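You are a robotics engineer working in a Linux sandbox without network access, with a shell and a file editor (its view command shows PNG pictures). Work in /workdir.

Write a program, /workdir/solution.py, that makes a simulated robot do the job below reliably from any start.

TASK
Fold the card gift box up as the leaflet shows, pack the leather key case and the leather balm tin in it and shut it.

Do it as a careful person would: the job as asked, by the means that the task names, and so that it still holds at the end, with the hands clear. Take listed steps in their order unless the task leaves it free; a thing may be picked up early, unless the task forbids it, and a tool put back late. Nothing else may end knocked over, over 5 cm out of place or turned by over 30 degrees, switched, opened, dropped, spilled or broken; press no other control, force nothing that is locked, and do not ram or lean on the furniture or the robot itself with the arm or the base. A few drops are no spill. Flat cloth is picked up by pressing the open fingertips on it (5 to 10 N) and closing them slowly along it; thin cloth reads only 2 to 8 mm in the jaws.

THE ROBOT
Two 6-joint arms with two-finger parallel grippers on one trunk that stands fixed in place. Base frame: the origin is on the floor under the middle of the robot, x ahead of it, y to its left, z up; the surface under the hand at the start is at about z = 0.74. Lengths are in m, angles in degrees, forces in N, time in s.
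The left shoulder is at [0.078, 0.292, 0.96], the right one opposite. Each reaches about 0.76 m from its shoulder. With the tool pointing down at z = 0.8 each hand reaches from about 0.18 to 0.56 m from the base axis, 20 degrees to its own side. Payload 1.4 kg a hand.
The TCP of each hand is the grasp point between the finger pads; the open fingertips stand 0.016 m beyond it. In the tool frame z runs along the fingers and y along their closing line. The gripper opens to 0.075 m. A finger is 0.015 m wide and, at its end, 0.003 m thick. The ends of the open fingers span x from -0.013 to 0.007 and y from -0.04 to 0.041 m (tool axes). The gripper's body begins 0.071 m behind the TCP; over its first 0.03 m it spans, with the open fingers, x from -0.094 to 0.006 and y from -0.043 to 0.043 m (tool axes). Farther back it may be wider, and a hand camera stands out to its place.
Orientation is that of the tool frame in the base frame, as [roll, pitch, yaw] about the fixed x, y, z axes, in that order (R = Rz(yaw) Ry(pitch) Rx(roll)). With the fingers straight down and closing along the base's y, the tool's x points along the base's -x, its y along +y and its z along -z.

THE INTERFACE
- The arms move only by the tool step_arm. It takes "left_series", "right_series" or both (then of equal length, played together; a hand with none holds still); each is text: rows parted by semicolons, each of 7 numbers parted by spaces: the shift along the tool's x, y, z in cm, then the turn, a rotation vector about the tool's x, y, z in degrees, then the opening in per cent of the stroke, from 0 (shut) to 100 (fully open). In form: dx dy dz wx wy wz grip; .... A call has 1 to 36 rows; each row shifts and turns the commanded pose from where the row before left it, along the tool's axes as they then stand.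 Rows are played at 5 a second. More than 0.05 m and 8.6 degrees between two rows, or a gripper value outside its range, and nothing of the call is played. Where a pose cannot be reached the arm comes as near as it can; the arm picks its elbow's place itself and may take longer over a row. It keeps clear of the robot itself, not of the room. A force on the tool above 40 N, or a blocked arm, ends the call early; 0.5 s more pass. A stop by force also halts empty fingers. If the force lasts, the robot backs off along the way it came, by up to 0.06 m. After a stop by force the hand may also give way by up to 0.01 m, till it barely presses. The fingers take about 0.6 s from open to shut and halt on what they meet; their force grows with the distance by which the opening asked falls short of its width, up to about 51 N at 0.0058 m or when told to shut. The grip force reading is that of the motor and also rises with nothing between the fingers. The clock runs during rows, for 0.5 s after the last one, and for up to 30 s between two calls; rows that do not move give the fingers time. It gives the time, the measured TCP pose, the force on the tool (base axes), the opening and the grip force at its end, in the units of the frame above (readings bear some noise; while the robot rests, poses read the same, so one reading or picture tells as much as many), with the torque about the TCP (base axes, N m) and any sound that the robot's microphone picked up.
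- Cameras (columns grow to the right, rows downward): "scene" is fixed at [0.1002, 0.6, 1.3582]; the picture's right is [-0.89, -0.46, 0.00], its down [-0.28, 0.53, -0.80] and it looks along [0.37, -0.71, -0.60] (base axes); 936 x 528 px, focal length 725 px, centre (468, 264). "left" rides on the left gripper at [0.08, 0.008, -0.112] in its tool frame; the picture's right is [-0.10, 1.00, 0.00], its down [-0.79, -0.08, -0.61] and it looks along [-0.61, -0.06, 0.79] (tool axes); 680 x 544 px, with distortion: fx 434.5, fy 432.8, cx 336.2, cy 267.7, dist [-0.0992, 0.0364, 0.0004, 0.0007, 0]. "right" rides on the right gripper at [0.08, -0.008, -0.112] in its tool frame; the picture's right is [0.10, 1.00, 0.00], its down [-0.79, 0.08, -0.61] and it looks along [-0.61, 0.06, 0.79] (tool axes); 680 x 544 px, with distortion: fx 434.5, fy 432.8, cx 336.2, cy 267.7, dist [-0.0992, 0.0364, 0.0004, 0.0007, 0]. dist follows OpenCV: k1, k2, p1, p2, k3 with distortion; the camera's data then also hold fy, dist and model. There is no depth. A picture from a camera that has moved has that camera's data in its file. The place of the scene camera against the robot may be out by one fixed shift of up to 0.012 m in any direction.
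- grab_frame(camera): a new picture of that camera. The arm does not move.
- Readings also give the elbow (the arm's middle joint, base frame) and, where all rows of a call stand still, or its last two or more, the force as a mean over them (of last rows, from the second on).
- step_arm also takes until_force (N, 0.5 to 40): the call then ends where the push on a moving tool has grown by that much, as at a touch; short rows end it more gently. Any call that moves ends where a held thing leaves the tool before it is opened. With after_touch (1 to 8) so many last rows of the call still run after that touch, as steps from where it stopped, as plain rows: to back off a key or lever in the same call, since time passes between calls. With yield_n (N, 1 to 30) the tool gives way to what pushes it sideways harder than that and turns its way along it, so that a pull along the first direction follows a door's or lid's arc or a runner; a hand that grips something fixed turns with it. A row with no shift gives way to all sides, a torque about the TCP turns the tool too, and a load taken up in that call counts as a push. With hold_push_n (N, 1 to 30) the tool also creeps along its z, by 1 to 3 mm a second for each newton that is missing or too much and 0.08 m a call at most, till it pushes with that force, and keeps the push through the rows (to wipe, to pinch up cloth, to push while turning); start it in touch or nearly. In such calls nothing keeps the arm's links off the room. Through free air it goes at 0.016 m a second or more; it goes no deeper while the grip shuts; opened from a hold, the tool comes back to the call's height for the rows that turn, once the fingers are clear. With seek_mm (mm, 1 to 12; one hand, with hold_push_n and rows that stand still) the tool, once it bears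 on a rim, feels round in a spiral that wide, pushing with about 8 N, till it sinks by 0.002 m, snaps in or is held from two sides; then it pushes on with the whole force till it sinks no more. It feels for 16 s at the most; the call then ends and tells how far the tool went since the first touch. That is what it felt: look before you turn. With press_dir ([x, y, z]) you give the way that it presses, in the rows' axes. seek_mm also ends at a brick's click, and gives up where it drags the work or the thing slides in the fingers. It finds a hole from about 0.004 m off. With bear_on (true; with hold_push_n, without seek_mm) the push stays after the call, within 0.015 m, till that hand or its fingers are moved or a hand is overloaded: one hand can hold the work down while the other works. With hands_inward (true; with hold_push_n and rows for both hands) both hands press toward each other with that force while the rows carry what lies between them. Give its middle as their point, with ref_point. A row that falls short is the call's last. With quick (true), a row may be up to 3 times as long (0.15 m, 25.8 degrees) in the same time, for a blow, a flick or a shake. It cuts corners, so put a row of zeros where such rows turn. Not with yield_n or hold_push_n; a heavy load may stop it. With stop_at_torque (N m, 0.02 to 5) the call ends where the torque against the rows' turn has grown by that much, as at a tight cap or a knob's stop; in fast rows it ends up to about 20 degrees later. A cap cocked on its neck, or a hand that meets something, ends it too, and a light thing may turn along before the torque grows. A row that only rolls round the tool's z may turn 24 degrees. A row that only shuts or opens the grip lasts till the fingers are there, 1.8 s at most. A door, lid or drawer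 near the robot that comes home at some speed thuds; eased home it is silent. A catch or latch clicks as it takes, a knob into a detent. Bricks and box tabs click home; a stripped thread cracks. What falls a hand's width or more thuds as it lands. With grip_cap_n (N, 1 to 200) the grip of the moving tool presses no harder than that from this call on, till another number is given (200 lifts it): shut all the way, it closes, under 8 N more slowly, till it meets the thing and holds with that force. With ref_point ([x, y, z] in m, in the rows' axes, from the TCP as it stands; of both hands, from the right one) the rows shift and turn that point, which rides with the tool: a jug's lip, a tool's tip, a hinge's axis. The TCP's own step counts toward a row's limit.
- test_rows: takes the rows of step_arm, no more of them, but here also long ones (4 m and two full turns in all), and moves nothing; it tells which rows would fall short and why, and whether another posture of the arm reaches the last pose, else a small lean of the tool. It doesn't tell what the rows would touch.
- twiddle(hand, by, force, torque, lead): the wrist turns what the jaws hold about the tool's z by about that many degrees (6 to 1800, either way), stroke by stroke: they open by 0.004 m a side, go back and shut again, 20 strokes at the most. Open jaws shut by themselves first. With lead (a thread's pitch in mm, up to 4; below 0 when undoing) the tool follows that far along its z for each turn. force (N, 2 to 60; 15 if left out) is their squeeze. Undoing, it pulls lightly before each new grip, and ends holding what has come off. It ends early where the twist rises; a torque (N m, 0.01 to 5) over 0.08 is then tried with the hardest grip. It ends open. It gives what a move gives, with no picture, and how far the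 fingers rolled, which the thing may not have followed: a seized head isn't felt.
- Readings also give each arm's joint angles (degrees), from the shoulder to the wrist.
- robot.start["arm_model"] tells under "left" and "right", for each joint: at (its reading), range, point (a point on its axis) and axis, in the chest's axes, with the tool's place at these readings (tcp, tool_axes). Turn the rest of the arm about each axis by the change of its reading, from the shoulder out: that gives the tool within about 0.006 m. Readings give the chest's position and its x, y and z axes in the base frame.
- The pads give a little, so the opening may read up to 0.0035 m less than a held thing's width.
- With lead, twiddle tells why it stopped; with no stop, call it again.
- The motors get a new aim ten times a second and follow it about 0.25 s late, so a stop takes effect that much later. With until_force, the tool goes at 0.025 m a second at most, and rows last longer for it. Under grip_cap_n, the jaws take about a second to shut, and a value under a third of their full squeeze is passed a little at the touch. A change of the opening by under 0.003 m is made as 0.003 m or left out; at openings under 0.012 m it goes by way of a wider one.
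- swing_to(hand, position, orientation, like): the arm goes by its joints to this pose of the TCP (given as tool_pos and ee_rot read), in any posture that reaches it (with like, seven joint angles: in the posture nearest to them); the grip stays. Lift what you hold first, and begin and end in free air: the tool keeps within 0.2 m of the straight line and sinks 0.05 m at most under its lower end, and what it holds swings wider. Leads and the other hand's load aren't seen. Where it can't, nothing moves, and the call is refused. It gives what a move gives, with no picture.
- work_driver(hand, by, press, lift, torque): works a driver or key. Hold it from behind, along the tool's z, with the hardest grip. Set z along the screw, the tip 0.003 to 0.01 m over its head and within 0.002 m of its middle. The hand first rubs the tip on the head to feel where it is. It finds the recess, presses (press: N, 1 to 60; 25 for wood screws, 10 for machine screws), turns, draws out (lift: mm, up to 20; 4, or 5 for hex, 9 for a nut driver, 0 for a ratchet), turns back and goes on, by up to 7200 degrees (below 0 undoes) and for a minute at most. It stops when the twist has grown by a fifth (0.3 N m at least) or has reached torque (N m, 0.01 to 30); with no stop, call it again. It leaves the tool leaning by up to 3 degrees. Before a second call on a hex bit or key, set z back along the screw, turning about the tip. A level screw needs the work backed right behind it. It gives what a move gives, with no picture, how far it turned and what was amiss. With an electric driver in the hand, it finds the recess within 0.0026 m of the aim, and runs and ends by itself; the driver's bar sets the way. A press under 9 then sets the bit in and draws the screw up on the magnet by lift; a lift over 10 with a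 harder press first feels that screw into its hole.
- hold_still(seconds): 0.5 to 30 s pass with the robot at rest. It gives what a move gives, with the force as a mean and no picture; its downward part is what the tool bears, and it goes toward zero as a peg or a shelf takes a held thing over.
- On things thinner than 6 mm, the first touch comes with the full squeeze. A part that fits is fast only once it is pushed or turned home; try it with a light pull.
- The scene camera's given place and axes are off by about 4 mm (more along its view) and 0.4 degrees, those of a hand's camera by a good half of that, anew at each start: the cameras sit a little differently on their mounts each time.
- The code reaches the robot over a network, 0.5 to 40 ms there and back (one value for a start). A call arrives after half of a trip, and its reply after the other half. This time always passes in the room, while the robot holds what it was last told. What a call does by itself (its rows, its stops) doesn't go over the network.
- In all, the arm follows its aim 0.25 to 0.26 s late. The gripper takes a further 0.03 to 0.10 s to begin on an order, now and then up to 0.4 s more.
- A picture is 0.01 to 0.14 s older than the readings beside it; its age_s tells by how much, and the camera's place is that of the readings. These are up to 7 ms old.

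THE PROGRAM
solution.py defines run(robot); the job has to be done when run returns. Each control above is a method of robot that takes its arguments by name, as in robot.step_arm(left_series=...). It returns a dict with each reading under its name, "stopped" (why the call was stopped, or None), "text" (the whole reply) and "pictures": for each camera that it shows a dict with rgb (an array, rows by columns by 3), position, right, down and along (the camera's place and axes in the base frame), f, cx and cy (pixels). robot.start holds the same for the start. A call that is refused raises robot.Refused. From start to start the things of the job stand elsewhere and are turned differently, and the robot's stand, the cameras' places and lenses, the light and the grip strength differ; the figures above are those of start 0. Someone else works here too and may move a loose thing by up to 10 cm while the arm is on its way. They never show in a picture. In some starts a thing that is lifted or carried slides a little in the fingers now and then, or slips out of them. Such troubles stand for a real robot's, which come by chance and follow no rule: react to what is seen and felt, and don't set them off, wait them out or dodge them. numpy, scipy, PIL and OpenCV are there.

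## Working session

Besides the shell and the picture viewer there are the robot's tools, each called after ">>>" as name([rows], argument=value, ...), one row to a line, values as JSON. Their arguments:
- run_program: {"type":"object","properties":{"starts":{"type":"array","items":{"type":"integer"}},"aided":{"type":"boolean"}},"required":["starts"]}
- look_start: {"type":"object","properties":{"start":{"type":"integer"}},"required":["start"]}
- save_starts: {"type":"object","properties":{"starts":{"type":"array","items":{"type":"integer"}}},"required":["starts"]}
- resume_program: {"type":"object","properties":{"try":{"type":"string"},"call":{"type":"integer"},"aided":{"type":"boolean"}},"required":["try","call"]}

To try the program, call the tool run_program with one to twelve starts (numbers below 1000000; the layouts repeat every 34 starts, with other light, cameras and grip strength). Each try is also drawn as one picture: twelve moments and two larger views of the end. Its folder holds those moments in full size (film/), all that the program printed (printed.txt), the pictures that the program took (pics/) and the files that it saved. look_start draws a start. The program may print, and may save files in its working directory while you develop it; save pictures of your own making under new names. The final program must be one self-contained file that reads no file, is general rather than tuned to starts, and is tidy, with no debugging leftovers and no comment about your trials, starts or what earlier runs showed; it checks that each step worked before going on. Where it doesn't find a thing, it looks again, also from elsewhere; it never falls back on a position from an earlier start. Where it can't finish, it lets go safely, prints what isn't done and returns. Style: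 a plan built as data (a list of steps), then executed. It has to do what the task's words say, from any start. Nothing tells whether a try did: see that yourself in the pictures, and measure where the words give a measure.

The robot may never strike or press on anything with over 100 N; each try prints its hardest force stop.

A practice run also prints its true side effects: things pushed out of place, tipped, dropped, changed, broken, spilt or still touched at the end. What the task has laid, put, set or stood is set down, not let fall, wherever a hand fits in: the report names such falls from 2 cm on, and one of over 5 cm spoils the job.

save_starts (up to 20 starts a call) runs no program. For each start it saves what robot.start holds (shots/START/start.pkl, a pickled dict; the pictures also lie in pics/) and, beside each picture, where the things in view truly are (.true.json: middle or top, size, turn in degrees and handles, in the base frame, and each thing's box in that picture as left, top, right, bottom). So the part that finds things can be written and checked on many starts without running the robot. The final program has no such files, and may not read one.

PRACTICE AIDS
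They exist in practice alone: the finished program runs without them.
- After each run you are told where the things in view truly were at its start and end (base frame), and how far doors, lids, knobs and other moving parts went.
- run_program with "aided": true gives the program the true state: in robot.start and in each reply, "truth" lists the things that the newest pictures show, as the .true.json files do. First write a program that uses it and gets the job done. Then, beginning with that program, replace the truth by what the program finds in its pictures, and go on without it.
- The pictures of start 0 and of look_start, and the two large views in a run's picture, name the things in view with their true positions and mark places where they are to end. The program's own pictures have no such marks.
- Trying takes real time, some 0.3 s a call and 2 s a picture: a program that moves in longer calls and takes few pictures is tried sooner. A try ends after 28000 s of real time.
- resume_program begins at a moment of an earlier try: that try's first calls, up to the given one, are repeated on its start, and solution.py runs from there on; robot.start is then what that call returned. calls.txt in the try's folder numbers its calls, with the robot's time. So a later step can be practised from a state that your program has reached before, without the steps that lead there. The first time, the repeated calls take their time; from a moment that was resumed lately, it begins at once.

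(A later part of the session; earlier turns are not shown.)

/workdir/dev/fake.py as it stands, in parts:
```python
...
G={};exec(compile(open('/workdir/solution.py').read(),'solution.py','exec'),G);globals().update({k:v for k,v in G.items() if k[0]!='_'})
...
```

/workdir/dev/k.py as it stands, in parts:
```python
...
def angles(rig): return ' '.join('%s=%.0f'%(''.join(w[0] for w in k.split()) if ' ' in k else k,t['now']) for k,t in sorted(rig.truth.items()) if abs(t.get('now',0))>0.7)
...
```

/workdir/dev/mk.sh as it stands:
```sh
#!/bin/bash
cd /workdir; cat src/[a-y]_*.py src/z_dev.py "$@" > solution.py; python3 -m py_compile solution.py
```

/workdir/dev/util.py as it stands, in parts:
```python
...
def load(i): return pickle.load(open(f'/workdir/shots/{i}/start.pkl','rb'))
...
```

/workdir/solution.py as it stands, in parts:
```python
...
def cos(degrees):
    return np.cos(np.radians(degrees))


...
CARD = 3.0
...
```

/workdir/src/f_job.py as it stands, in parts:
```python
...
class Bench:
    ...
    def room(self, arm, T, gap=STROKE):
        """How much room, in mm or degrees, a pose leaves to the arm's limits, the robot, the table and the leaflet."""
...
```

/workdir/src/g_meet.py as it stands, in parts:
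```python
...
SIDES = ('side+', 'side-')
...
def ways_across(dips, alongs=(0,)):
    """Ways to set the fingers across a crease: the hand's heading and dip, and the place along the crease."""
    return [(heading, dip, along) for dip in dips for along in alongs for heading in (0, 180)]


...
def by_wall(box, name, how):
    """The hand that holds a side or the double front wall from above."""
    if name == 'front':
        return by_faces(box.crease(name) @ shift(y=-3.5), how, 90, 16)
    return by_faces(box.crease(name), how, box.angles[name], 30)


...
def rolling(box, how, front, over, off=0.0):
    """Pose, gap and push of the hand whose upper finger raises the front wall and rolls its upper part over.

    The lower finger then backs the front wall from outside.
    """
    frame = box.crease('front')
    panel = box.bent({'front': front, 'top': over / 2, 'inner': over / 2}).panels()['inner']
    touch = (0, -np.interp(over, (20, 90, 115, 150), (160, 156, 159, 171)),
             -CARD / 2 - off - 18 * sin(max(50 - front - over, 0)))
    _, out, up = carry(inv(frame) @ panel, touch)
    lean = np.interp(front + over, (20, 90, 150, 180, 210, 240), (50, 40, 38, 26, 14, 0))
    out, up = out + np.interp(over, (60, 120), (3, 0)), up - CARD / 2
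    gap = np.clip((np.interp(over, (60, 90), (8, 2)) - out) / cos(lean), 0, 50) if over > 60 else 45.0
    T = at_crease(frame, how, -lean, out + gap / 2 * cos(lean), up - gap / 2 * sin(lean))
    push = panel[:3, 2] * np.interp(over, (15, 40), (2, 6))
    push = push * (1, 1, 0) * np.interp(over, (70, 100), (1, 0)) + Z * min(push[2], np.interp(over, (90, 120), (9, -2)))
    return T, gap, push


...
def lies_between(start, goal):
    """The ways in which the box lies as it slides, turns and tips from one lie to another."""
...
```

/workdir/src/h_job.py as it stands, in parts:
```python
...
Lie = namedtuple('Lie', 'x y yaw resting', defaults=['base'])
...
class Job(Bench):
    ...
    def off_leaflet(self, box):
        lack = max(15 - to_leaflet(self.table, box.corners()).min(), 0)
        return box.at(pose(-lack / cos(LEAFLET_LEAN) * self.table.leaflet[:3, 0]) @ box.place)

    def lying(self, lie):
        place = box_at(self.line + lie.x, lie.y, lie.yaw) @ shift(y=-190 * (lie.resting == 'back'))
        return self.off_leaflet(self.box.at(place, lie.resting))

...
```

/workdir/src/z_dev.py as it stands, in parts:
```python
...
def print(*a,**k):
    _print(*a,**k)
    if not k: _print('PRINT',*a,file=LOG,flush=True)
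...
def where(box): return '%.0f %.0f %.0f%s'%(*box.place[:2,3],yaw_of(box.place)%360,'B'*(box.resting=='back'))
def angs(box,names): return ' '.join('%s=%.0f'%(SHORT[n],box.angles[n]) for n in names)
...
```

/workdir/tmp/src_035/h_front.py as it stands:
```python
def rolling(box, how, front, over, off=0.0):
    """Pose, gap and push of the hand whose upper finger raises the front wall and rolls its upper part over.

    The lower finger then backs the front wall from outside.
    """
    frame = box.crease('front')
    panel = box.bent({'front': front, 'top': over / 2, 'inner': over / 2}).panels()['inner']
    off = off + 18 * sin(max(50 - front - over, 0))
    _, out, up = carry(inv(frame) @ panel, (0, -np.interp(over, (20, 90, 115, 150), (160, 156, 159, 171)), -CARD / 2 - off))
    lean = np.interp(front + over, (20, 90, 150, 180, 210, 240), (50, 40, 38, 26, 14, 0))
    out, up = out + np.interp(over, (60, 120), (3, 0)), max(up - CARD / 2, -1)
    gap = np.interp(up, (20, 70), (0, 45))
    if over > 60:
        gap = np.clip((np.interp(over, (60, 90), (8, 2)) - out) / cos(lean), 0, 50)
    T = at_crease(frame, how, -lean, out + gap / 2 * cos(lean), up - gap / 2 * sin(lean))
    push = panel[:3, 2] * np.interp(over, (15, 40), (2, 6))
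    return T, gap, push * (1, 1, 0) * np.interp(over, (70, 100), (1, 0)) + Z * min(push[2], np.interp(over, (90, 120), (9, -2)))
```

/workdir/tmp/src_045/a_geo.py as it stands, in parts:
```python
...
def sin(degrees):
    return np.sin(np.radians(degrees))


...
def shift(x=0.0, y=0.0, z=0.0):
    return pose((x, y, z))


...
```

```bash
cd /workdir; cat dev/all.py dev/fake.py dev/last.sh dev/load.py; ls runs | tail -5; nproc
```

```text
def experiment(robot): go(begin(robot))
"""Dry run of solution.py with a kinematic stand-in for the robot: finds crashes and unreachable plans."""
import sys,os,pickle,numpy as np,time
N=int(sys.argv[1]);os.makedirs('/tmp/fake/%d'%N,exist_ok=True);os.chdir('/tmp/fake/%d'%N)
G={};exec(compile(open('/workdir/solution.py').read(),'solution.py','exec'),G);globals().update({k:v for k,v in G.items() if k[0]!='_'})
from scipy.spatial.transform import Rotation as Rot
D=pickle.load(open('/workdir/tmp/lay.pkl','rb'))[N]
class Fake:
    class Refused(Exception): pass
    def __init__(s,n):
        s.start=pickle.load(open(f'/workdir/shots/{n}/start.pkl','rb'));s.T={k:read_pose(s.start,k)@shift(z=-15) for k in('left','right')};s.g=dict(left=75,right=75);s.t=0;s.text=''
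    def reply(s):
        r=dict(text=s.text,stopped=None,t=s.t);s.text=''
        for k,T in s.T.items(): r.update({k+'_tool_pos':T[:3,3]/1000,k+'_ee_rot':Rot.from_matrix(T[:3,:3]).as_euler('xyz',degrees=True),k+'_ft_force':[0,0,0],k+'_finger_gap':s.g[k]/1000,k+'_grip_force':0})
        return r
    def step_arm(s,**k):
        J=G['JOB'];f=sys._getframe();names=[]
        while f: names.append(f.f_code.co_name);f=f.f_back
        for side in s.T:
            if side+'_series' in k:
                rows=k[side+'_series'].split(';');assert len(rows)<=36
                s.g[side]=max(float(rows[-1].split()[6])*.75,50 if 'take' in names else 8.6 if 'roll_over' in names else 60 if 'prise' in names else 2.5);a=J.rig.arms[side];s.T[side]=link_poses(side,a.goal)[-1]@shift(z=-15)
        if 'lock_front' in names and 'roll_over' not in names and len(rows)>18 and J.box.angles['inner']>60: s.text='click, click'
        s.t+=len(rows)*.2+.5;return s.reply()
    def hold_still(s,seconds): s.t+=seconds;return s.reply()
Dev.look=lambda self,*a: True
def survey(self):
    self.view=lambda arm:None;self.overview();del self.view
    n,l,lx,ly,lyaw=D['table'];self.table=Table(n,max(l,430),on_table(lx,ly,lyaw));self.box=Box(box_at(*D['box']));self.things={k:on_table(*v) for k,v in D['things'].items()}
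    if len(sys.argv)>3:
        for arm in(self.right,self.left):
            self.park(self.other(arm))
            for i,T in enumerate(self.survey_poses(arm)): self.rig.play((Way(arm).swing(T) if i else self.travel(arm,T,75)).wait(2))
PLAN[0]=PLAN[0]._replace(act=survey)
def find(self,name,height=0): self.hover(self.left,self.things[name][:3,3]);return self.things[name]
Dev.find=find;G['ATTEMPTS']=1;G['_print']=lambda *a,**k: k and __builtins__.print(*a,**k)
def checked(self,*ways,**o):
    J=G['JOB'];n=max(len(w.aims) for w in ways);worst=(99,);near=(99,);jump=0
    for i in range(n):
        P={a.side:a.aim for a in self.arms.values()};P.update({w.arm.side:w.aims[min(i,len(w.aims)-1)] for w in ways if w.aims})
        for w in ways:
            worst=min(worst,(round(J.room(w.arm,P[w.arm.side].pose,P[w.arm.side].gap)),w.arm.side,i,n))
        if norm((P['left'].pose-P['right'].pose)[:3,3])<350: near=min(near,(round(between_arms(P['left'].pose,P['right'].pose)),i,n))
    if worst[0]<1 or near[0]<0:
        f=sys._getframe(1);log('   !!',self.robot.calls,'%s:%d<%s'%(f.f_code.co_name,f.f_lineno-f.f_code.co_firstlineno,f.f_back.f_code.co_name),worst if worst[0]<1 else '',near if near[0]<0 else '')
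    return G['_play'](self,*ways,**o)
Rig.play=checked
G['run'](Fake(N))
L=open('log.txt').read().split('\n');step=''
if len(sys.argv)>2 and sys.argv[2]=='v': __builtins__.print('\n'.join(L))
else:
    out=[]
    for l in L:
        if l.startswith('STEP'): step=l[5:].split(' call')[0];t=l.split('t=')[1].split()[0]
        elif l and not l.startswith('   TEXT') and l!='DONE' and not('chose' in l and int(l.split()[-1])>=6): out.append('   [%s] %s'%(step,l.strip()))
    __builtins__.print('\n'.join(['%d t=%s'%(N,t)]+out))
#!/bin/bash
cd /workdir; date; d=$(ls -dt runs/* | head -1); echo $d; cat $d/log.txt | sed "$1"; tail -1 $d/calls.txt
import pickle,json,glob,os,sys,time
for _f in sorted(glob.glob('/workdir/src/[a-y]_*.py')): exec(compile(open(_f).read(),_f,'exec'))
np.set_printoptions(precision=2, suppress=True, linewidth=170)
def loadpic(base):
    p=json.load(open(base+'.json')); p['rgb']=cv2.imread(base+'.png')[:,:,::-1].copy(); return p
def overlay(view,box,camera=None,im=None):
    im=view.rgb[...,::-1].copy() if im is None else im
    im[(view.hidden>0)&(cv2.erode(view.hidden,np.ones((3,3),np.uint8))==0)]=(255,0,255)
    e=visible_edges(view,box,view.camera if camera is None else camera)
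    for p,b in zip(e.pixels,e.bare): cv2.circle(im,tuple(int(round(v*16)) for v in p),14,(0,255,0) if b else (255,80,0),-1,cv2.LINE_AA,4)
    return im
def loadview(f):
    d=pickle.load(open(f,'rb'));w=d['view'];v=View(dict(rgb=w['rgb'],f=w['focal'][0],fy=w['focal'][1],cx=w['centre'][0]+.5,cy=w['centre'][1]+.5,dist=w['distortion']),w['camera']);v.hidden=w['hidden']
    return v,(Box(*d['true']) if d.get('true') else None),(Box(*d['prior']) if d['prior'] else None),d
045_start26
045_start27
045_start3
045_start31
045_start6
2
```

```bash
cd /workdir; python3 - <<'E'
p='src/g_meet.py';s=open(p).read()
s=s.replace("out, up = out + np.interp(over, (60, 120), (3, 0)), up - CARD / 2\n    gap = np.clip((np.interp(over, (60, 90), (8, 2)) - out) / cos(lean), 0, 50) if over > 60 else 45.0\n",
"out, up = out + np.interp(over, (60, 120), (3, 0)), max(up - CARD / 2, -1)\n    if over > 60:\n        gap = np.clip((np.interp(over, (60, 90), (8, 2)) - out) / cos(lean), 0, 50)\n    else:\n        gap = np.interp(up, (20, 70), (0, 45))\n")
open(p,'w').write(s)
E
grep -n "def rolling" -A24 runs/029*/solution.py | head -60; dev/mk.sh dev/all.py; time python3 dev/fake.py 9
```

```text
1064:def rolling(box, how, front, over, off=0.0):
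1065-    """Pose, gap and push of the hand whose upper finger raises the front wall and rolls its upper part over.
1066-
1067-    The lower finger then backs the front wall from outside.
1068-    """
1069-    frame = box.crease('front')
1070-    panel = box.bent({'front': front, 'top': over / 2, 'inner': over / 2}).panels()['inner']
1071-    off = off + 18 * sin(max(50 - front - over, 0))
1072-    _, out, up = carry(inv(frame) @ panel, (0, -np.interp(over, (20, 90), (160, 156)), -CARD / 2 - off))
1073-    lean = np.interp(front + over, (20, 90, 150, 180, 210, 240), (50, 40, 38, 26, 14, 5))
1074-    out, up = out + np.interp(over, (60, 120), (3, 0)), max(up - CARD / 2, -1)
1075-    gap = np.interp(up, (20, 70), (0, 45))
1076-    if over > 60:
1077-        gap = np.clip((np.interp(over, (60, 90), (8, 2)) - out) / cos(lean), 0, 45)
1078-    T = at_crease(frame, how, -lean, out + gap / 2 * cos(lean), up - gap / 2 * sin(lean))
1079-    push = panel[:3, 2] * np.interp(over, (15, 40), (2, 6))
1080-    return T, gap, push * (1, 1, 0) * np.interp(over, (70, 100), (1, 0)) + Z * min(push[2], np.interp(over, (90, 120), (9, -4)))
1081-
1082-
1083-# ================================================================ development only
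1084-import pickle, sys, os, time, traceback
1085-np.set_printoptions(precision=1, suppress=True, linewidth=200)
1086-LOG=open('log.txt','w')
1087-def log(*a): print(*a,file=LOG,flush=True)
1088-TRUE={'front':'front wall','top':'wall top','inner':'inner wall','back':'back wall','lid':'lid','flap':'lid flap'}
9 t=656
   [roll the front wall in and lock it] chose pin:2 R ((0, 44), 270, 48) room 3
   [raise the back wall] !! 146 let_go:1<raise_back (-8, 'left', 6, 7)
   [raise the back wall] !! 147 park:4<hover (-10, 'left', 0, 14)
   [fold the flap] !! 187 prise:13<fold_up (0, 'left', 10, 14)
   [fold the flap] !! 202 overbend:12<fold_up (-4, 'left', 10, 11)
   [shut the box] !! 231 shut:33<carry_out  (-1, 1, 10)
real	0m7.599s
user	0m7.732s
sys	0m0.044s
```

```bash
cd /workdir; time (seq 0 33 | xargs -P2 -I{} sh -c 'python3 dev/fake.py {} > /tmp/fake_{}.txt 2>&1'); for i in $(seq 0 33); do cat /tmp/fake_$i.txt; done | cut -c1-170
```

```text
0 t=636
   [roll the front wall in and lock it] chose pin:2 R ((0, 44), 270, 48) room 3
   [raise the back wall] !! 141 let_go:1<raise_back (-8, 'left', 6, 7)
   [raise the back wall] !! 142 park:4<hover (-10, 'left', 0, 14)
   [fold the flap] !! 182 prise:13<fold_up (0, 'left', 10, 14)
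   [fold the flap] !! 197 overbend:12<fold_up (-4, 'left', 10, 11)
   [shut the box] !! 226 shut:33<carry_out  (-1, 1, 10)
1 t=657
   [roll the front wall in and lock it] chose pin:2 R ((0, 44), 270, 48) room 3
   [raise the back wall] !! 143 let_go:1<raise_back (-8, 'left', 6, 7)
   [raise the back wall] !! 144 park:4<hover (-10, 'left', 0, 14)
   [fold the flap] !! 184 prise:13<fold_up (0, 'left', 10, 14)
   [fold the flap] !! 199 overbend:12<fold_up (-4, 'left', 10, 11)
   [shut the box] !! 229 shut:33<carry_out  (-1, 1, 10)
2 t=652
   [roll the front wall in and lock it] chose pin:2 R ((0, 44), 270, 48) room 3
   [raise the back wall] !! 143 let_go:1<raise_back (-8, 'left', 6, 7)
   [raise the back wall] !! 144 park:4<hover (-10, 'left', 0, 14)
   [fold the flap] !! 184 prise:13<fold_up (0, 'left', 10, 14)
   [fold the flap] !! 199 overbend:12<fold_up (-4, 'left', 10, 11)
   [shut the box] !! 228 shut:33<carry_out  (-1, 1, 10)
3 t=645
   [roll the front wall in and lock it] chose pin:2 R ((0, 44), 270, 48) room 3
   [raise the back wall] !! 142 let_go:1<raise_back (-8, 'left', 6, 7)
   [raise the back wall] !! 143 park:4<hover (-10, 'left', 0, 14)
   [fold the flap] !! 183 prise:13<fold_up (0, 'left', 10, 14)
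   [fold the flap] !! 198 overbend:12<fold_up (-4, 'left', 10, 11)
   [shut the box] !! 227 shut:33<carry_out  (-1, 1, 10)
4 t=650
   [fold one side up] !! 20 prise:13<fold_up (-10, 'right', 10, 14)
   [fold one side up] !! 21 settle:13<prise (-8, 'right', 0, 2)
   [fold one side up] !! 22 settle:13<prise (-8, 'right', 0, 2)
   [fold one side up] !! 23 settle:13<prise (-8, 'right', 0, 2)
   [fold one side up] !! 24 prise:16<fold_up (-8, 'right', 0, 7)
   [fold one side up] !! 25 prise:18<fold_up (-6, 'right', 0, 6)
   [fold one side up] !! 31 prise:31<fold_up (-5, 'right', 6, 8)
   [fold one side up] !! 32 stand_up:9<fold_up (-1, 'right', 2, 16)
   [fold one side up] !! 35 overbend:12<fold_up (-4, 'right', 16, 17)
   [fold one side up] !! 36 hover:7<inspect (0, 'right', 0, 8)
   [turn the back ears in] !! 98 turn_ear:14<turn_ears (-2, 'right', 15, 16)
   [turn the back ears in] !! 101 hover:7<inspect (-2, 'right', 0, 12)
   [roll the front wall in and lock it] chose pin:2 R ((0, 44), 270, 48) room 3
   [raise the back wall] !! 142 let_go:1<raise_back (-11, 'left', 6, 7)
   [raise the back wall] !! 143 park:4<hover (-12, 'left', 0, 14)
   [shut the box] !! 227 shut:33<carry_out  (-1, 1, 10)
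5 t=649
   [fold one side up] !! 20 prise:13<fold_up (-1, 'right', 7, 11)
   [roll the front wall in and lock it] chose pin:2 R ((0, 44), 270, 48) room 3
   [raise the back wall] !! 141 let_go:1<raise_back (-8, 'left', 6, 7)
   [raise the back wall] !! 142 park:4<hover (-10, 'left', 0, 14)
   [fold the flap] !! 182 prise:13<fold_up (0, 'left', 10, 14)
   [fold the flap] !! 197 overbend:12<fold_up (-4, 'left', 10, 11)
   [shut the box] !! 227 shut:33<carry_out  (-1, 1, 10)
6 t=691
   [turn the front ears in] !! 87 turn_ear:14<turn_ears (-7, 'left', 15, 16)
   [turn the front ears in] !! 90 hover:7<inspect (-7, 'left', 0, 13)
   [turn the back ears in] !! 103 turn_ear:2<turn_ears (-1, 'right', 16, 17)
   [turn the back ears in] !! 104 settle:13<turn_ear (-1, 'right', 0, 2)
   [turn the back ears in] !! 105 settle:13<turn_ear (-1, 'right', 0, 2)
   [turn the back ears in] !! 106 settle:13<turn_ear (-1, 'right', 0, 2)
   [roll the front wall in and lock it] chose pin:2 R ((0, 44), 270, 48) room 3
   [shut the box] !! 239 shut:33<carry_out  (-1, 1, 10)
7 t=648
   [roll the front wall in and lock it] chose pin:2 R ((0, 44), 270, 48) room 3
   [roll the front wall in and lock it] !! 122 roll_over:15<lock_front  (-1, 2, 22)
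   [raise the back wall] !! 141 let_go:1<raise_back (-11, 'left', 6, 7)
   [raise the back wall] !! 142 park:4<hover (-12, 'left', 0, 14)
   [shut the box] !! 228 shut:33<carry_out  (-2, 1, 10)
8 t=640
   [fold one side up] !! 20 prise:13<fold_up (-10, 'right', 5, 9)
   [fold one side up] !! 21 settle:13<prise (-8, 'right', 0, 2)
   [fold one side up] !! 22 settle:13<prise (-8, 'right', 0, 2)
   [fold one side up] !! 23 settle:13<prise (-8, 'right', 0, 2)
   [fold one side up] !! 24 prise:16<fold_up (-7, 'right', 0, 7)
   [fold one side up] !! 25 prise:18<fold_up (-6, 'right', 0, 6)
   [fold one side up] !! 31 prise:31<fold_up (-5, 'right', 6, 8)
   [fold one side up] !! 32 stand_up:9<fold_up (-1, 'right', 2, 16)
   [fold one side up] !! 35 overbend:12<fold_up (-5, 'right', 16, 17)
   [fold one side up] !! 36 hover:7<inspect (-2, 'right', 0, 9)
   [roll the front wall in and lock it] chose pin:2 R ((0, 44), 270, 48) room 3
   [raise the back wall] !! 141 let_go:1<raise_back (-8, 'left', 6, 7)
   [raise the back wall] !! 142 park:4<hover (-10, 'left', 0, 14)
   [fold the flap] !! 182 prise:13<fold_up (0, 'left', 10, 14)
   [fold the flap] !! 197 overbend:12<fold_up (-4, 'left', 10, 11)
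   [shut the box] !! 226 shut:33<carry_out  (-1, 1, 10)
9 t=656
   [roll the front wall in and lock it] chose pin:2 R ((0, 44), 270, 48) room 3
   [raise the back wall] !! 146 let_go:1<raise_back (-8, 'left', 6, 7)
   [raise the back wall] !! 147 park:4<hover (-10, 'left', 0, 14)
   [fold the flap] !! 187 prise:13<fold_up (0, 'left', 10, 14)
   [fold the flap] !! 202 overbend:12<fold_up (-4, 'left', 10, 11)
   [shut the box] !! 231 shut:33<carry_out  (-1, 1, 10)
10 t=237
   [fold one side up] !! 22 prise:13<fold_up (-5, 'left', 6, 10)
   [fold one side up] !! 23 settle:13<prise (-3, 'left', 0, 2)
   [fold one side up] !! 24 settle:13<prise (-3, 'left', 0, 2)
   [fold one side up] !! 25 settle:13<prise (-3, 'left', 0, 2)
   [fold one side up] !! 26 prise:16<fold_up (-3, 'left', 0, 7)
   [fold one side up] !! 27 prise:18<fold_up (-1, 'left', 0, 6)
   [fold one side up] !! 33 prise:31<fold_up (0, 'left', 6, 8)
   [fold one side up] !! 37 overbend:12<fold_up (0, 'left', 16, 17)
   [turn the front ears in] !! 77 turn_ear:2<turn_ears (-5, 'left', 17, 18)
   [turn the front ears in] !! 78 settle:13<turn_ear (-5, 'left', 0, 2)
   [turn the front ears in] !! 79 settle:13<turn_ear (-5, 'left', 0, 2)
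   [turn the front ears in] !! 80 settle:13<turn_ear (-5, 'left', 0, 2)
   [turn the front ears in] !! 81 turn_ear:4<turn_ears (-2, 'left', 0, 8)
   [turn the back ears in] chose turn_ears:8 R (0, 10, 0) room -5
   [turn the back ears in] PRINT Trying to turn the back ears in: the right hand cannot reach there
   [turn the back ears in] GAVE UP turn the back ears in
11 t=658
   [roll the front wall in and lock it] chose pin:2 R ((0, 44), 270, 48) room 3
   [raise the back wall] !! 145 let_go:1<raise_back (-8, 'left', 6, 7)
   [raise the back wall] !! 146 park:4<hover (-10, 'left', 0, 14)
   [fold the flap] !! 186 prise:13<fold_up (0, 'left', 10, 14)
   [fold the flap] !! 201 overbend:12<fold_up (-4, 'left', 10, 11)
   [shut the box] !! 231 shut:33<carry_out  (-1, 1, 10)
12 t=637
   [fold one side up] !! 20 prise:13<fold_up (-7, 'right', 6, 10)
   [fold one side up] !! 21 settle:13<prise (-5, 'right', 0, 2)
   [fold one side up] !! 22 settle:13<prise (-5, 'right', 0, 2)
   [fold one side up] !! 23 settle:13<prise (-5, 'right', 0, 2)
   [fold one side up] !! 24 prise:16<fold_up (-5, 'right', 0, 7)
   [fold one side up] !! 25 prise:18<fold_up (-3, 'right', 0, 6)
   [fold one side up] !! 31 prise:31<fold_up (-3, 'right', 6, 8)
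   [fold one side up] !! 35 overbend:12<fold_up (-4, 'right', 16, 17)
   [fold one side up] !! 36 hover:7<inspect (-1, 'right', 0, 10)
   [roll the front wall in and lock it] chose pin:2 R ((0, 44), 270, 48) room 3
   [raise the back wall] !! 141 let_go:1<raise_back (-8, 'left', 6, 7)
   [raise the back wall] !! 142 park:4<hover (-10, 'left', 0, 14)
   [fold the flap] !! 182 prise:13<fold_up (0, 'left', 10, 14)
   [fold the flap] !! 197 overbend:12<fold_up (-4, 'left', 10, 11)
   [shut the box] !! 226 shut:33<carry_out  (-1, 1, 10)
13 t=650
   [fold one side up] !! 23 prise:13<fold_up (-9, 'right', 5, 9)
   [fold one side up] !! 24 settle:13<prise (-6, 'right', 0, 2)
   [fold one side up] !! 25 settle:13<prise (-6, 'right', 0, 2)
   [fold one side up] !! 26 settle:13<prise (-6, 'right', 0, 2)
   [fold one side up] !! 27 prise:16<fold_up (-6, 'right', 0, 7)
   [fold one side up] !! 28 prise:18<fold_up (-4, 'right', 0, 6)
   [fold one side up] !! 34 prise:31<fold_up (-4, 'right', 6, 8)
   [fold one side up] !! 38 overbend:12<fold_up (-4, 'right', 16, 17)
   [fold one side up] !! 39 hover:7<inspect (-1, 'right', 0, 8)
   [roll the front wall in and lock it] chose pin:2 R ((0, 44), 270, 48) room 3
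   [raise the back wall] !! 144 let_go:1<raise_back (-8, 'left', 6, 7)
   [raise the back wall] !! 145 park:4<hover (-10, 'left', 0, 14)
   [fold the flap] !! 185 prise:13<fold_up (0, 'left', 10, 14)
   [fold the flap] !! 200 overbend:12<fold_up (-4, 'left', 10, 11)
   [shut the box] !! 230 shut:33<carry_out  (-1, 1, 10)
14 t=652
   [roll the front wall in and lock it] chose pin:2 R ((0, 44), 270, 48) room 3
   [raise the back wall] !! 144 let_go:1<raise_back (-8, 'left', 6, 7)
   [raise the back wall] !! 145 park:4<hover (-10, 'left', 0, 14)
   [fold the flap] !! 185 prise:13<fold_up (0, 'left', 10, 14)
   [fold the flap] !! 200 overbend:12<fold_up (-4, 'left', 10, 11)
   [shut the box] !! 230 shut:33<carry_out  (-1, 1, 10)
15 t=680
   [roll the front wall in and lock it] chose pin:2 R ((0, 44), 270, 48) room 3
   [raise the back wall] !! 150 let_go:1<raise_back (-8, 'left', 6, 7)
   [raise the back wall] !! 151 park:4<hover (-10, 'left', 0, 14)
   [fold the flap] !! 191 prise:13<fold_up (0, 'left', 10, 14)
   [fold the flap] !! 206 overbend:12<fold_up (-4, 'left', 10, 11)
   [shut the box] !! 236 shut:33<carry_out  (-1, 1, 10)
16 t=656
   [roll the front wall in and lock it] chose pin:2 R ((0, 44), 270, 48) room 3
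   [raise the back wall] !! 143 let_go:1<raise_back (-8, 'left', 6, 7)
   [raise the back wall] !! 144 park:4<hover (-10, 'left', 0, 14)
   [fold the flap] !! 184 prise:13<fold_up (0, 'left', 10, 14)
   [fold the flap] !! 199 overbend:12<fold_up (-4, 'left', 10, 11)
   [shut the box] !! 229 shut:33<carry_out  (-1, 1, 10)
17 t=641
   [fold one side up] !! 20 prise:13<fold_up (-5, 'right', 5, 9)
   [fold one side up] !! 21 settle:13<prise (-3, 'right', 0, 2)
   [fold one side up] !! 22 settle:13<prise (-3, 'right', 0, 2)
   [fold one side up] !! 23 settle:13<prise (-3, 'right', 0, 2)
   [fold one side up] !! 24 prise:16<fold_up (-3, 'right', 0, 7)
   [fold one side up] !! 25 prise:18<fold_up (-1, 'right', 0, 6)
   [fold one side up] !! 31 prise:31<fold_up (-1, 'right', 6, 8)
   [fold one side up] !! 35 overbend:12<fold_up (-1, 'right', 16, 17)
   [roll the front wall in and lock it] chose pin:2 R ((0, 44), 270, 48) room 3
   [raise the back wall] !! 141 let_go:1<raise_back (-8, 'left', 6, 7)
   [raise the back wall] !! 142 park:4<hover (-10, 'left', 0, 14)
   [fold the flap] !! 182 prise:13<fold_up (0, 'left', 10, 14)
   [fold the flap] !! 197 overbend:12<fold_up (-4, 'left', 10, 11)
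   [shut the box] !! 226 shut:33<carry_out  (-1, 1, 10)
18 t=654
   [fold one side up] !! 23 prise:13<fold_up (-11, 'right', 5, 9)
   [fold one side up] !! 24 settle:13<prise (-9, 'right', 0, 2)
   [fold one side up] !! 25 settle:13<prise (-9, 'right', 0, 2)
   [fold one side up] !! 26 settle:13<prise (-9, 'right', 0, 2)
   [fold one side up] !! 27 prise:16<fold_up (-8, 'right', 0, 7)
   [fold one side up] !! 28 prise:18<fold_up (-7, 'right', 0, 6)
   [fold one side up] !! 34 prise:31<fold_up (-6, 'right', 6, 8)
   [fold one side up] !! 35 stand_up:9<fold_up (-2, 'right', 2, 16)
   [fold one side up] !! 38 overbend:12<fold_up (-6, 'right', 16, 17)
   [fold one side up] !! 39 hover:7<inspect (-3, 'right', 0, 9)
   [roll the front wall in and lock it] chose pin:2 R ((0, 44), 270, 48) room 3
   [raise the back wall] !! 144 let_go:1<raise_back (-8, 'left', 6, 7)
   [raise the back wall] !! 145 park:4<hover (-10, 'left', 0, 14)
   [fold the flap] !! 185 prise:13<fold_up (0, 'left', 10, 14)
   [fold the flap] !! 200 overbend:12<fold_up (-4, 'left', 10, 11)
   [shut the box] !! 230 shut:33<carry_out  (-1, 1, 10)
19 t=650
   [roll the front wall in and lock it] chose pin:2 R ((0, 44), 270, 48) room 3
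   [raise the back wall] !! 144 let_go:1<raise_back (-8, 'left', 6, 7)
   [raise the back wall] !! 145 park:4<hover (-10, 'left', 0, 14)
   [fold the flap] !! 185 prise:13<fold_up (0, 'left', 10, 14)
   [fold the flap] !! 200 overbend:12<fold_up (-4, 'left', 10, 11)
   [shut the box] !! 229 shut:33<carry_out  (-1, 1, 10)
20 t=635
   [roll the front wall in and lock it] chose pin:2 R ((0, 44), 270, 48) room 3
   [raise the back wall] !! 141 let_go:1<raise_back (-7, 'left', 6, 7)
   [raise the back wall] !! 142 park:4<hover (-8, 'left', 0, 14)
   [shut the box] !! 226 shut:33<carry_out  (-2, 1, 10)
21 t=655
   [roll the front wall in and lock it] chose pin:2 R ((0, 44), 270, 48) room 3
   [raise the back wall] !! 143 let_go:1<raise_back (-8, 'left', 6, 7)
   [raise the back wall] !! 144 park:4<hover (-10, 'left', 0, 14)
   [fold the flap] !! 184 prise:13<fold_up (0, 'left', 10, 14)
   [fold the flap] !! 199 overbend:12<fold_up (-4, 'left', 10, 11)
   [shut the box] !! 228 shut:33<carry_out  (-1, 1, 10)
22 t=651
   [roll the front wall in and lock it] chose pin:2 R ((0, 44), 270, 48) room 3
   [raise the back wall] !! 144 let_go:1<raise_back (-8, 'left', 6, 7)
   [raise the back wall] !! 145 park:4<hover (-10, 'left', 0, 14)
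   [fold the flap] !! 185 prise:13<fold_up (0, 'left', 10, 14)
   [fold the flap] !! 200 overbend:12<fold_up (-4, 'left', 10, 11)
   [shut the box] !! 230 shut:33<carry_out  (-1, 1, 10)
23 t=661
   [roll the front wall in and lock it] chose pin:2 R ((0, 44), 270, 48) room 3
   [roll the front wall in and lock it] !! 125 roll_over:15<lock_front  (-1, 2, 22)
   [raise the back wall] !! 144 let_go:1<raise_back (-12, 'left', 6, 7)
   [raise the back wall] !! 145 park:4<hover (-13, 'left', 0, 14)
   [shut the box] !! 232 shut:33<carry_out  (-2, 1, 10)
24 t=108
   [fold one side up] !! 26 prise:13<fold_up (-7, 'right', 6, 10)
   [fold one side up] !! 27 settle:13<prise (-5, 'right', 0, 2)
   [fold one side up] !! 28 settle:13<prise (-5, 'right', 0, 2)
   [fold one side up] !! 29 settle:13<prise (-5, 'right', 0, 2)
   [fold one side up] !! 30 prise:16<fold_up (-4, 'right', 0, 7)
   [fold one side up] !! 31 prise:18<fold_up (-2, 'right', 0, 6)
   [fold one side up] !! 37 prise:31<fold_up (-2, 'right', 6, 8)
   [fold one side up] !! 41 overbend:12<fold_up (-1, 'right', 16, 17)
   [fold the other side up] PRINT Trying to fold the other side up: no hand reaches a wall
   [fold the other side up] GAVE UP fold the other side up
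25 t=644
   [turn the front ears in] !! 74 turn_ear:14<turn_ears (-2, 'left', 15, 16)
   [turn the front ears in] !! 77 hover:7<inspect (-2, 'left', 0, 11)
   [turn the back ears in] !! 97 turn_ear:14<turn_ears (-9, 'right', 15, 16)
   [turn the back ears in] !! 100 hover:7<inspect (-9, 'right', 0, 12)
   [roll the front wall in and lock it] chose pin:2 R ((0, 44), 270, 48) room 3
   [pack the key case] !! 211 hover:7<find (-1, 'left', 3, 15)
   [shut the box] !! 226 shut:33<carry_out  (-1, 1, 10)
26 t=92
   [fold one side up] !! 20 prise:13<fold_up (-4, 'right', 5, 9)
   [fold one side up] !! 21 settle:13<prise (-2, 'right', 0, 2)
   [fold one side up] !! 22 settle:13<prise (-2, 'right', 0, 2)
   [fold one side up] !! 23 settle:13<prise (-2, 'right', 0, 2)
   [fold one side up] !! 24 prise:16<fold_up (-2, 'right', 0, 7)
   [fold one side up] !! 25 prise:18<fold_up (0, 'right', 0, 6)
   [fold the other side up] PRINT Trying to fold the other side up: no hand reaches a wall
   [fold the other side up] GAVE UP fold the other side up
27 t=150
   [turn the front ears in] chose turn_ears:8 L (0, 10, 0) room -29
   [turn the front ears in] PRINT Trying to turn the front ears in: the left hand cannot reach there
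   [turn the front ears in] GAVE UP turn the front ears in
28 t=656
   [roll the front wall in and lock it] chose pin:2 R ((0, 44), 270, 48) room 3
   [raise the back wall] !! 144 let_go:1<raise_back (-8, 'left', 6, 7)
   [raise the back wall] !! 145 park:4<hover (-10, 'left', 0, 14)
   [fold the flap] !! 185 prise:13<fold_up (0, 'left', 10, 14)
   [fold the flap] !! 200 overbend:12<fold_up (-4, 'left', 10, 11)
   [shut the box] !! 230 shut:33<carry_out  (-1, 1, 10)
29 t=649
   [roll the front wall in and lock it] chose pin:2 R ((0, 44), 270, 48) room 3
   [raise the back wall] !! 141 let_go:1<raise_back (-8, 'left', 6, 7)
   [raise the back wall] !! 142 park:4<hover (-10, 'left', 0, 14)
   [fold the flap] !! 182 prise:13<fold_up (0, 'left', 10, 14)
   [fold the flap] !! 197 overbend:12<fold_up (-4, 'left', 10, 11)
   [shut the box] !! 226 shut:33<carry_out  (-1, 1, 10)
30 t=653
   [roll the front wall in and lock it] chose pin:2 R ((0, 44), 270, 48) room 3
   [raise the back wall] !! 144 let_go:1<raise_back (-8, 'left', 6, 7)
   [raise the back wall] !! 145 park:4<hover (-10, 'left', 0, 14)
   [fold the flap] !! 185 prise:13<fold_up (0, 'left', 10, 14)
   [fold the flap] !! 200 overbend:12<fold_up (-4, 'left', 10, 11)
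   [shut the box] !! 229 shut:33<carry_out  (-1, 1, 10)
31 t=656
   [fold one side up] !! 26 prise:13<fold_up (-2, 'right', 5, 9)
   [fold one side up] !! 27 settle:13<prise (0, 'right', 0, 2)
   [fold one side up] !! 28 settle:13<prise (0, 'right', 0, 2)
   [fold one side up] !! 29 settle:13<prise (0, 'right', 0, 2)
   [turn the back ears in] chose turn_ears:8 R (0, 10, 0) room 5
   [turn the back ears in] !! 96 turn_ear:2<turn_ears (-8, 'right', 16, 17)
   [turn the back ears in] !! 97 settle:13<turn_ear (-8, 'right', 0, 2)
   [turn the back ears in] !! 98 settle:13<turn_ear (-8, 'right', 0, 2)
   [turn the back ears in] !! 99 settle:13<turn_ear (-8, 'right', 0, 2)
   [turn the back ears in] !! 100 turn_ear:4<turn_ears (-5, 'right', 0, 8)
   [roll the front wall in and lock it] chose pin:2 R ((0, 44), 270, 48) room 3
   [fold the flap] !! 203 overbend:12<fold_up (-4, 'left', 10, 11)
   [shut the box] !! 232 shut:33<carry_out  (-1, 1, 10)
32 t=643
   [roll the front wall in and lock it] chose pin:2 R ((0, 44), 270, 48) room 3
   [raise the back wall] !! 141 let_go:1<raise_back (-8, 'left', 6, 7)
   [raise the back wall] !! 142 park:4<hover (-10, 'left', 0, 14)
   [fold the flap] !! 182 prise:13<fold_up (0, 'left', 10, 14)
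   [fold the flap] !! 197 overbend:12<fold_up (-4, 'left', 10, 11)
   [shut the box] !! 227 shut:33<carry_out  (-1, 1, 10)
33 t=659
   [turn the back ears in] chose turn_ears:8 R (0, 10, 0) room 5
   [turn the back ears in] !! 96 turn_ear:2<turn_ears (-8, 'right', 16, 17)
   [turn the back ears in] !! 97 settle:13<turn_ear (-8, 'right', 0, 2)
   [turn the back ears in] !! 98 settle:13<turn_ear (-8, 'right', 0, 2)
   [turn the back ears in] !! 99 settle:13<turn_ear (-8, 'right', 0, 2)
   [turn the back ears in] !! 100 turn_ear:4<turn_ears (-5, 'right', 0, 8)
   [roll the front wall in and lock it] chose pin:2 R ((0, 44), 270, 48) room 3
   [fold the flap] !! 203 overbend:12<fold_up (-4, 'left', 10, 11)
   [shut the box] !! 233 shut:33<carry_out  (-1, 1, 10)
real	2m5.400s
user	4m6.083s
sys	0m1.152s
```

```bash
cd /workdir; python3 - <<'E'
import pickle,numpy as np
D=pickle.load(open('tmp/lay.pkl','rb'))
for n in range(34):
    d=D[n];t=d['table'];L=t[2]-215*abs(np.sin(np.radians(t[4])))
    print(n,'box',np.round(d['box']).astype(int),'near',int(t[0]),'leaf',np.round(t[2:]).astype(int),'line',int(max(min(400,L-175),t[0]+92)),{k[0]:np.round(v).astype(int).tolist() for k,v in d['things'].items()})
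E
python3 dev/fake.py 27 v | grep -v '!!' | tail -22; python3 dev/fake.py 26 v | grep -v '!!' | tail -8;  python3 dev/fake.py 24 v | grep -v '!!' | tail -12
```

```text
0 box [315 -47 164] near 184 leaf [616 -68  -8] line 400 {'k': [485, 186, -106], 'b': [388, 195, -122]}
1 box [355 -43 174] near 236 leaf [ 632 -180  -10] line 400 {'k': [516, 162, -24], 'b': [388, 188, -76]}
2 box [ 433 -108  141] near 272 leaf [ 692 -184    2] line 400 {'k': [572, 154, 80], 'b': [470, 189, -113]}
3 box [ 349  -44 -152] near 188 leaf [ 592 -128    2] line 400 {'k': [488, 270, 83], 'b': [357, 184, -100]}
4 box [ 479 -181  177] near 320 leaf [ 716 -248   14] line 412 {'k': [637, 129, 115], 'b': [508, 139, -89]}
5 box [ 455 -190 -179] near 280 leaf [ 668 -212    4] line 400 {'k': [583, 0, -119], 'b': [459, 41, -61]}
6 box [ 493 -204 -149] near 332 leaf [ 756 -256    8] line 424 {'k': [638, 17, 158], 'b': [477, 91, -96]}
7 box [ 377  -43 -177] near 192 leaf [612 -40  18] line 370 {'k': [469, 227, -172], 'b': [362, 222, -115]}
8 box [ 407  -38 -170] near 228 leaf [608 -72   4] line 400 {'k': [516, 215, 30], 'b': [405, 184, -80]}
9 box [448 -58 148] near 284 leaf [684 -64  -4] line 400 {'k': [567, 209, -21], 'b': [443, 249, -82]}
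10 box [ 483   36 -177] near 348 leaf [760 -84 -14] line 440 {'k': [642, 298, -112], 'b': [507, 284, -108]}
11 box [ 439   47 -161] near 232 leaf [672 -20 -14] line 400 {'k': [531, 297, -107], 'b': [407, 284, -59]}
12 box [437  -6 168] near 292 leaf [692  -4   4] line 400 {'k': [585, 298, -43], 'b': [480, 270, -121]}
13 box [ 479  -77 -177] near 288 leaf [ 688 -152    6] line 400 {'k': [576, 225, 139], 'b': [473, 246, -63]}
14 box [ 431  -70 -174] near 216 leaf [ 592 -152    2] line 400 {'k': [534, 201, 120], 'b': [417, 195, -72]}
15 box [ 460 -148 -153] near 232 leaf [640 -44  12] line 400 {'k': [514, 144, 115], 'b': [392, 195, -76]}
16 box [350 -60 157] near 204 leaf [596 -52   4] line 400 {'k': [453, 205, 30], 'b': [350, 193, -74]}
17 box [435  -8 175] near 276 leaf [660 -32   0] line 400 {'k': [573, 260, -68], 'b': [423, 246, -89]}
18 box [ 475  -43 -175] near 280 leaf [720 -32  14] line 400 {'k': [587, 223, 161], 'b': [428, 226, -55]}
19 box [ 429 -101 -150] near 276 leaf [680 -92   2] line 400 {'k': [566, 169, -83], 'b': [430, 129, -94]}
20 box [ 326 -162  147] near 192 leaf [ 572 -228    2] line 389 {'k': [457, 83, 175], 'b': [341, 88, -109]}
21 box [ 390 -143  158] near 256 leaf [644 -68  -6] line 400 {'k': [486, 190, -92], 'b': [388, 190, -87]}
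22 box [ 458 -222 -155] near 284 leaf [ 676 -276   -8] line 400 {'k': [590, 88, -56], 'b': [489, 77, -74]}
23 box [363 -88   9] near 180 leaf [616 -64  18] line 374 {'k': [464, 281, -162], 'b': [325, 278, -61]}
24 box [ 500 -179 -156] near 340 leaf [ 736 -268  -10] line 432 {'k': [592, 123, -72], 'b': [492, 94, -81]}
25 box [490 -78 150] near 328 leaf [ 752 -116   16] line 420 {'k': [626, 160, 65], 'b': [534, 166, -91]}
26 box [ 467 -198  -12] near 344 leaf [ 728 -168   -6] line 436 {'k': [637, 137, -71], 'b': [533, 134, -120]}
27 box [520 -66 163] near 384 leaf [ 800 -152  -14] line 476 {'k': [639, 240, 111], 'b': [544, 222, -114]}
28 box [ 472 -182  174] near 216 leaf [ 636 -160   -6] line 400 {'k': [536, 63, -62], 'b': [375, 83, -66]}
29 box [ 470 -132 -159] near 280 leaf [ 672 -240   -2] line 400 {'k': [592, 126, 42], 'b': [436, 123, -103]}
30 box [ 457 -190  178] near 228 leaf [ 620 -264   -2] line 400 {'k': [535, 77, -108], 'b': [436, 61, -97]}
31 box [ 534 -169  173] near 340 leaf [ 768 -156  -14] line 432 {'k': [633, 62, 161], 'b': [471, 56, -90]}
32 box [ 344  -29 -177] near 176 leaf [612 -68   8] line 400 {'k': [478, 202, 31], 'b': [321, 215, -77]}
33 box [ 495 -111 -174] near 340 leaf [704   0  10] line 432 {'k': [617, 165, -92], 'b': [510, 128, -72]}
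STEP find the blank, the leaflet and the things call 0 t=0 01:03:27
STEP put the balm tin aside call 3 t=9 01:03:28
   chose put_aside:21 L ((0, 0, 0), 0) room 53
STEP put the key case aside call 11 t=31 01:03:28
   chose put_aside:21 L ((15, 30, 0), 180) room 13
STEP fold one side up call 18 t=47 01:03:28
   chose drag:3 R ((0, 0), -63, 0) room 25
   chose grip:2 R (0, 20, 25) room 24
   chose grip:2 R (0, 20, 25) room 24
STEP fold the other side up call 40 t=104 01:03:29
   chose grip:2 R (180, 20, -25) room 19
   chose grip:2 R (180, 20, -25) room 19
STEP turn the front ears in call 61 t=150 01:03:29
   chose turn_ears:8 L (180, 0, 0) room 13
   chose turn_ears:8 L (0, 10, 0) room -29
PRINT Trying to turn the front ears in: the left hand cannot reach there
GAVE UP turn the front ears in

   chose put_aside:21 L ((208, 30, 0), 0) room 20
STEP fold one side up call 18 t=48 01:03:31
   chose grip:2 R (0, 10, 0) room 27
   chose grip:2 R (0, 10, 0) room 27
STEP fold the other side up call 37 t=92 01:03:31
PRINT Trying to fold the other side up: no hand reaches a wall
GAVE UP fold the other side up

STEP put the balm tin aside call 3 t=9 01:03:32
   chose put_aside:21 L ((180, 0, 0), 0) room 50
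STEP put the key case aside call 11 t=32 01:03:32
   chose put_aside:21 L ((-15, 0, 10), 180) room 21
STEP fold one side up call 21 t=53 01:03:32
   chose drag:3 R ((0, 0), -164, 0) room 57
   chose grip:2 R (0, 10, 0) room 24
   chose grip:2 R (0, 10, 0) room 24
STEP fold the other side up call 43 t=108 01:03:33
PRINT Trying to fold the other side up: no hand reaches a wall
GAVE UP fold the other side up
```

```bash
cd /workdir; cat > /tmp/dbg.py <<'E'
import sys
sys.argv=['x',sys.argv[1]]
exec(open('/workdir/dev/fake.py').read().split("L=open('log.txt')")[0])
J=G['JOB'];P=__builtins__.print
P(where(J.box),angs(J.box,SIDES))
path=[J.box]+[J.off_leaflet(b) for b in lies_between(J.box,J.lying(Lie(0,-20,150)))]
P(len(path),[where(b) for b in path[::3]])
name=[n for n in SIDES if J.box.angles[n]>70][0]
for arm in(J.left,J.right):
  for how in ways_across((0,12,24,36)):
    P(arm.side,how,[[round(J.room(arm,by_wall(b,name,how)@shift(z=-k))) for k in(0,60)] for b in path[:12:3]])
E
python3 /tmp/dbg.py 26 | grep -v left; python3 /tmp/dbg.py 24 | grep -v left
```

```text
467 -198 348 s+=87 s-=0
34 ['467 -198 348', '474 -191 3', '480 -181 17', '486 -168 32', '490 -152 47', '491 -134 62', '490 -114 76', '485 -94 91', '477 -73 106', '466 -53 121', '452 -36 135', '436 -20 150']
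right (0, 0, 0) [[-3, -17], [-10, -24], [-12, -26], [-9, -24]]
right (180, 0, 0) [[23, 19], [11, -9], [-14, -28], [-28, -42]]
right (0, 12, 0) [[34, 12], [1, -12], [-12, -27], [-20, -37]]
right (180, 12, 0) [[14, -10], [-3, -19], [-12, -26], [-16, -28]]
right (0, 24, 0) [[62, 41], [15, -5], [-16, -32], [-34, -54]]
right (180, 24, 0) [[-11, -35], [-14, -34], [-13, -28], [-7, -18]]
right (0, 36, 0) [[58, 54], [21, -4], [-24, -43], [-51, -75]]
right (180, 36, 0) [[-36, -64], [-30, -53], [-18, -36], [-1, -13]]
462 -200 204 s+=0 s-=87
12 ['462 -200 204', '454 -147 189', '446 -96 175', '438 -50 160']
right (0, 0, 0) [[34, 5], [-4, -19], [-19, -32], [-25, -38]]
right (180, 0, 0) [[9, -10], [21, -4], [11, 11], [-13, -13]]
right (0, 12, 0) [[21, -8], [11, -7], [13, -3], [26, 14]]
right (180, 12, 0) [[26, 0], [5, -14], [-2, -21], [-17, -21]]
right (0, 24, 0) [[1, -19], [25, -1], [59, 46], [88, 76]]
right (180, 24, 0) [[36, 9], [-9, -29], [-28, -53], [-38, -67]]
right (0, 36, 0) [[-14, -37], [31, 2], [58, 67], [58, 107]]
right (180, 36, 0) [[39, 8], [-25, -48], [-57, -87], [-76, -111]]
```

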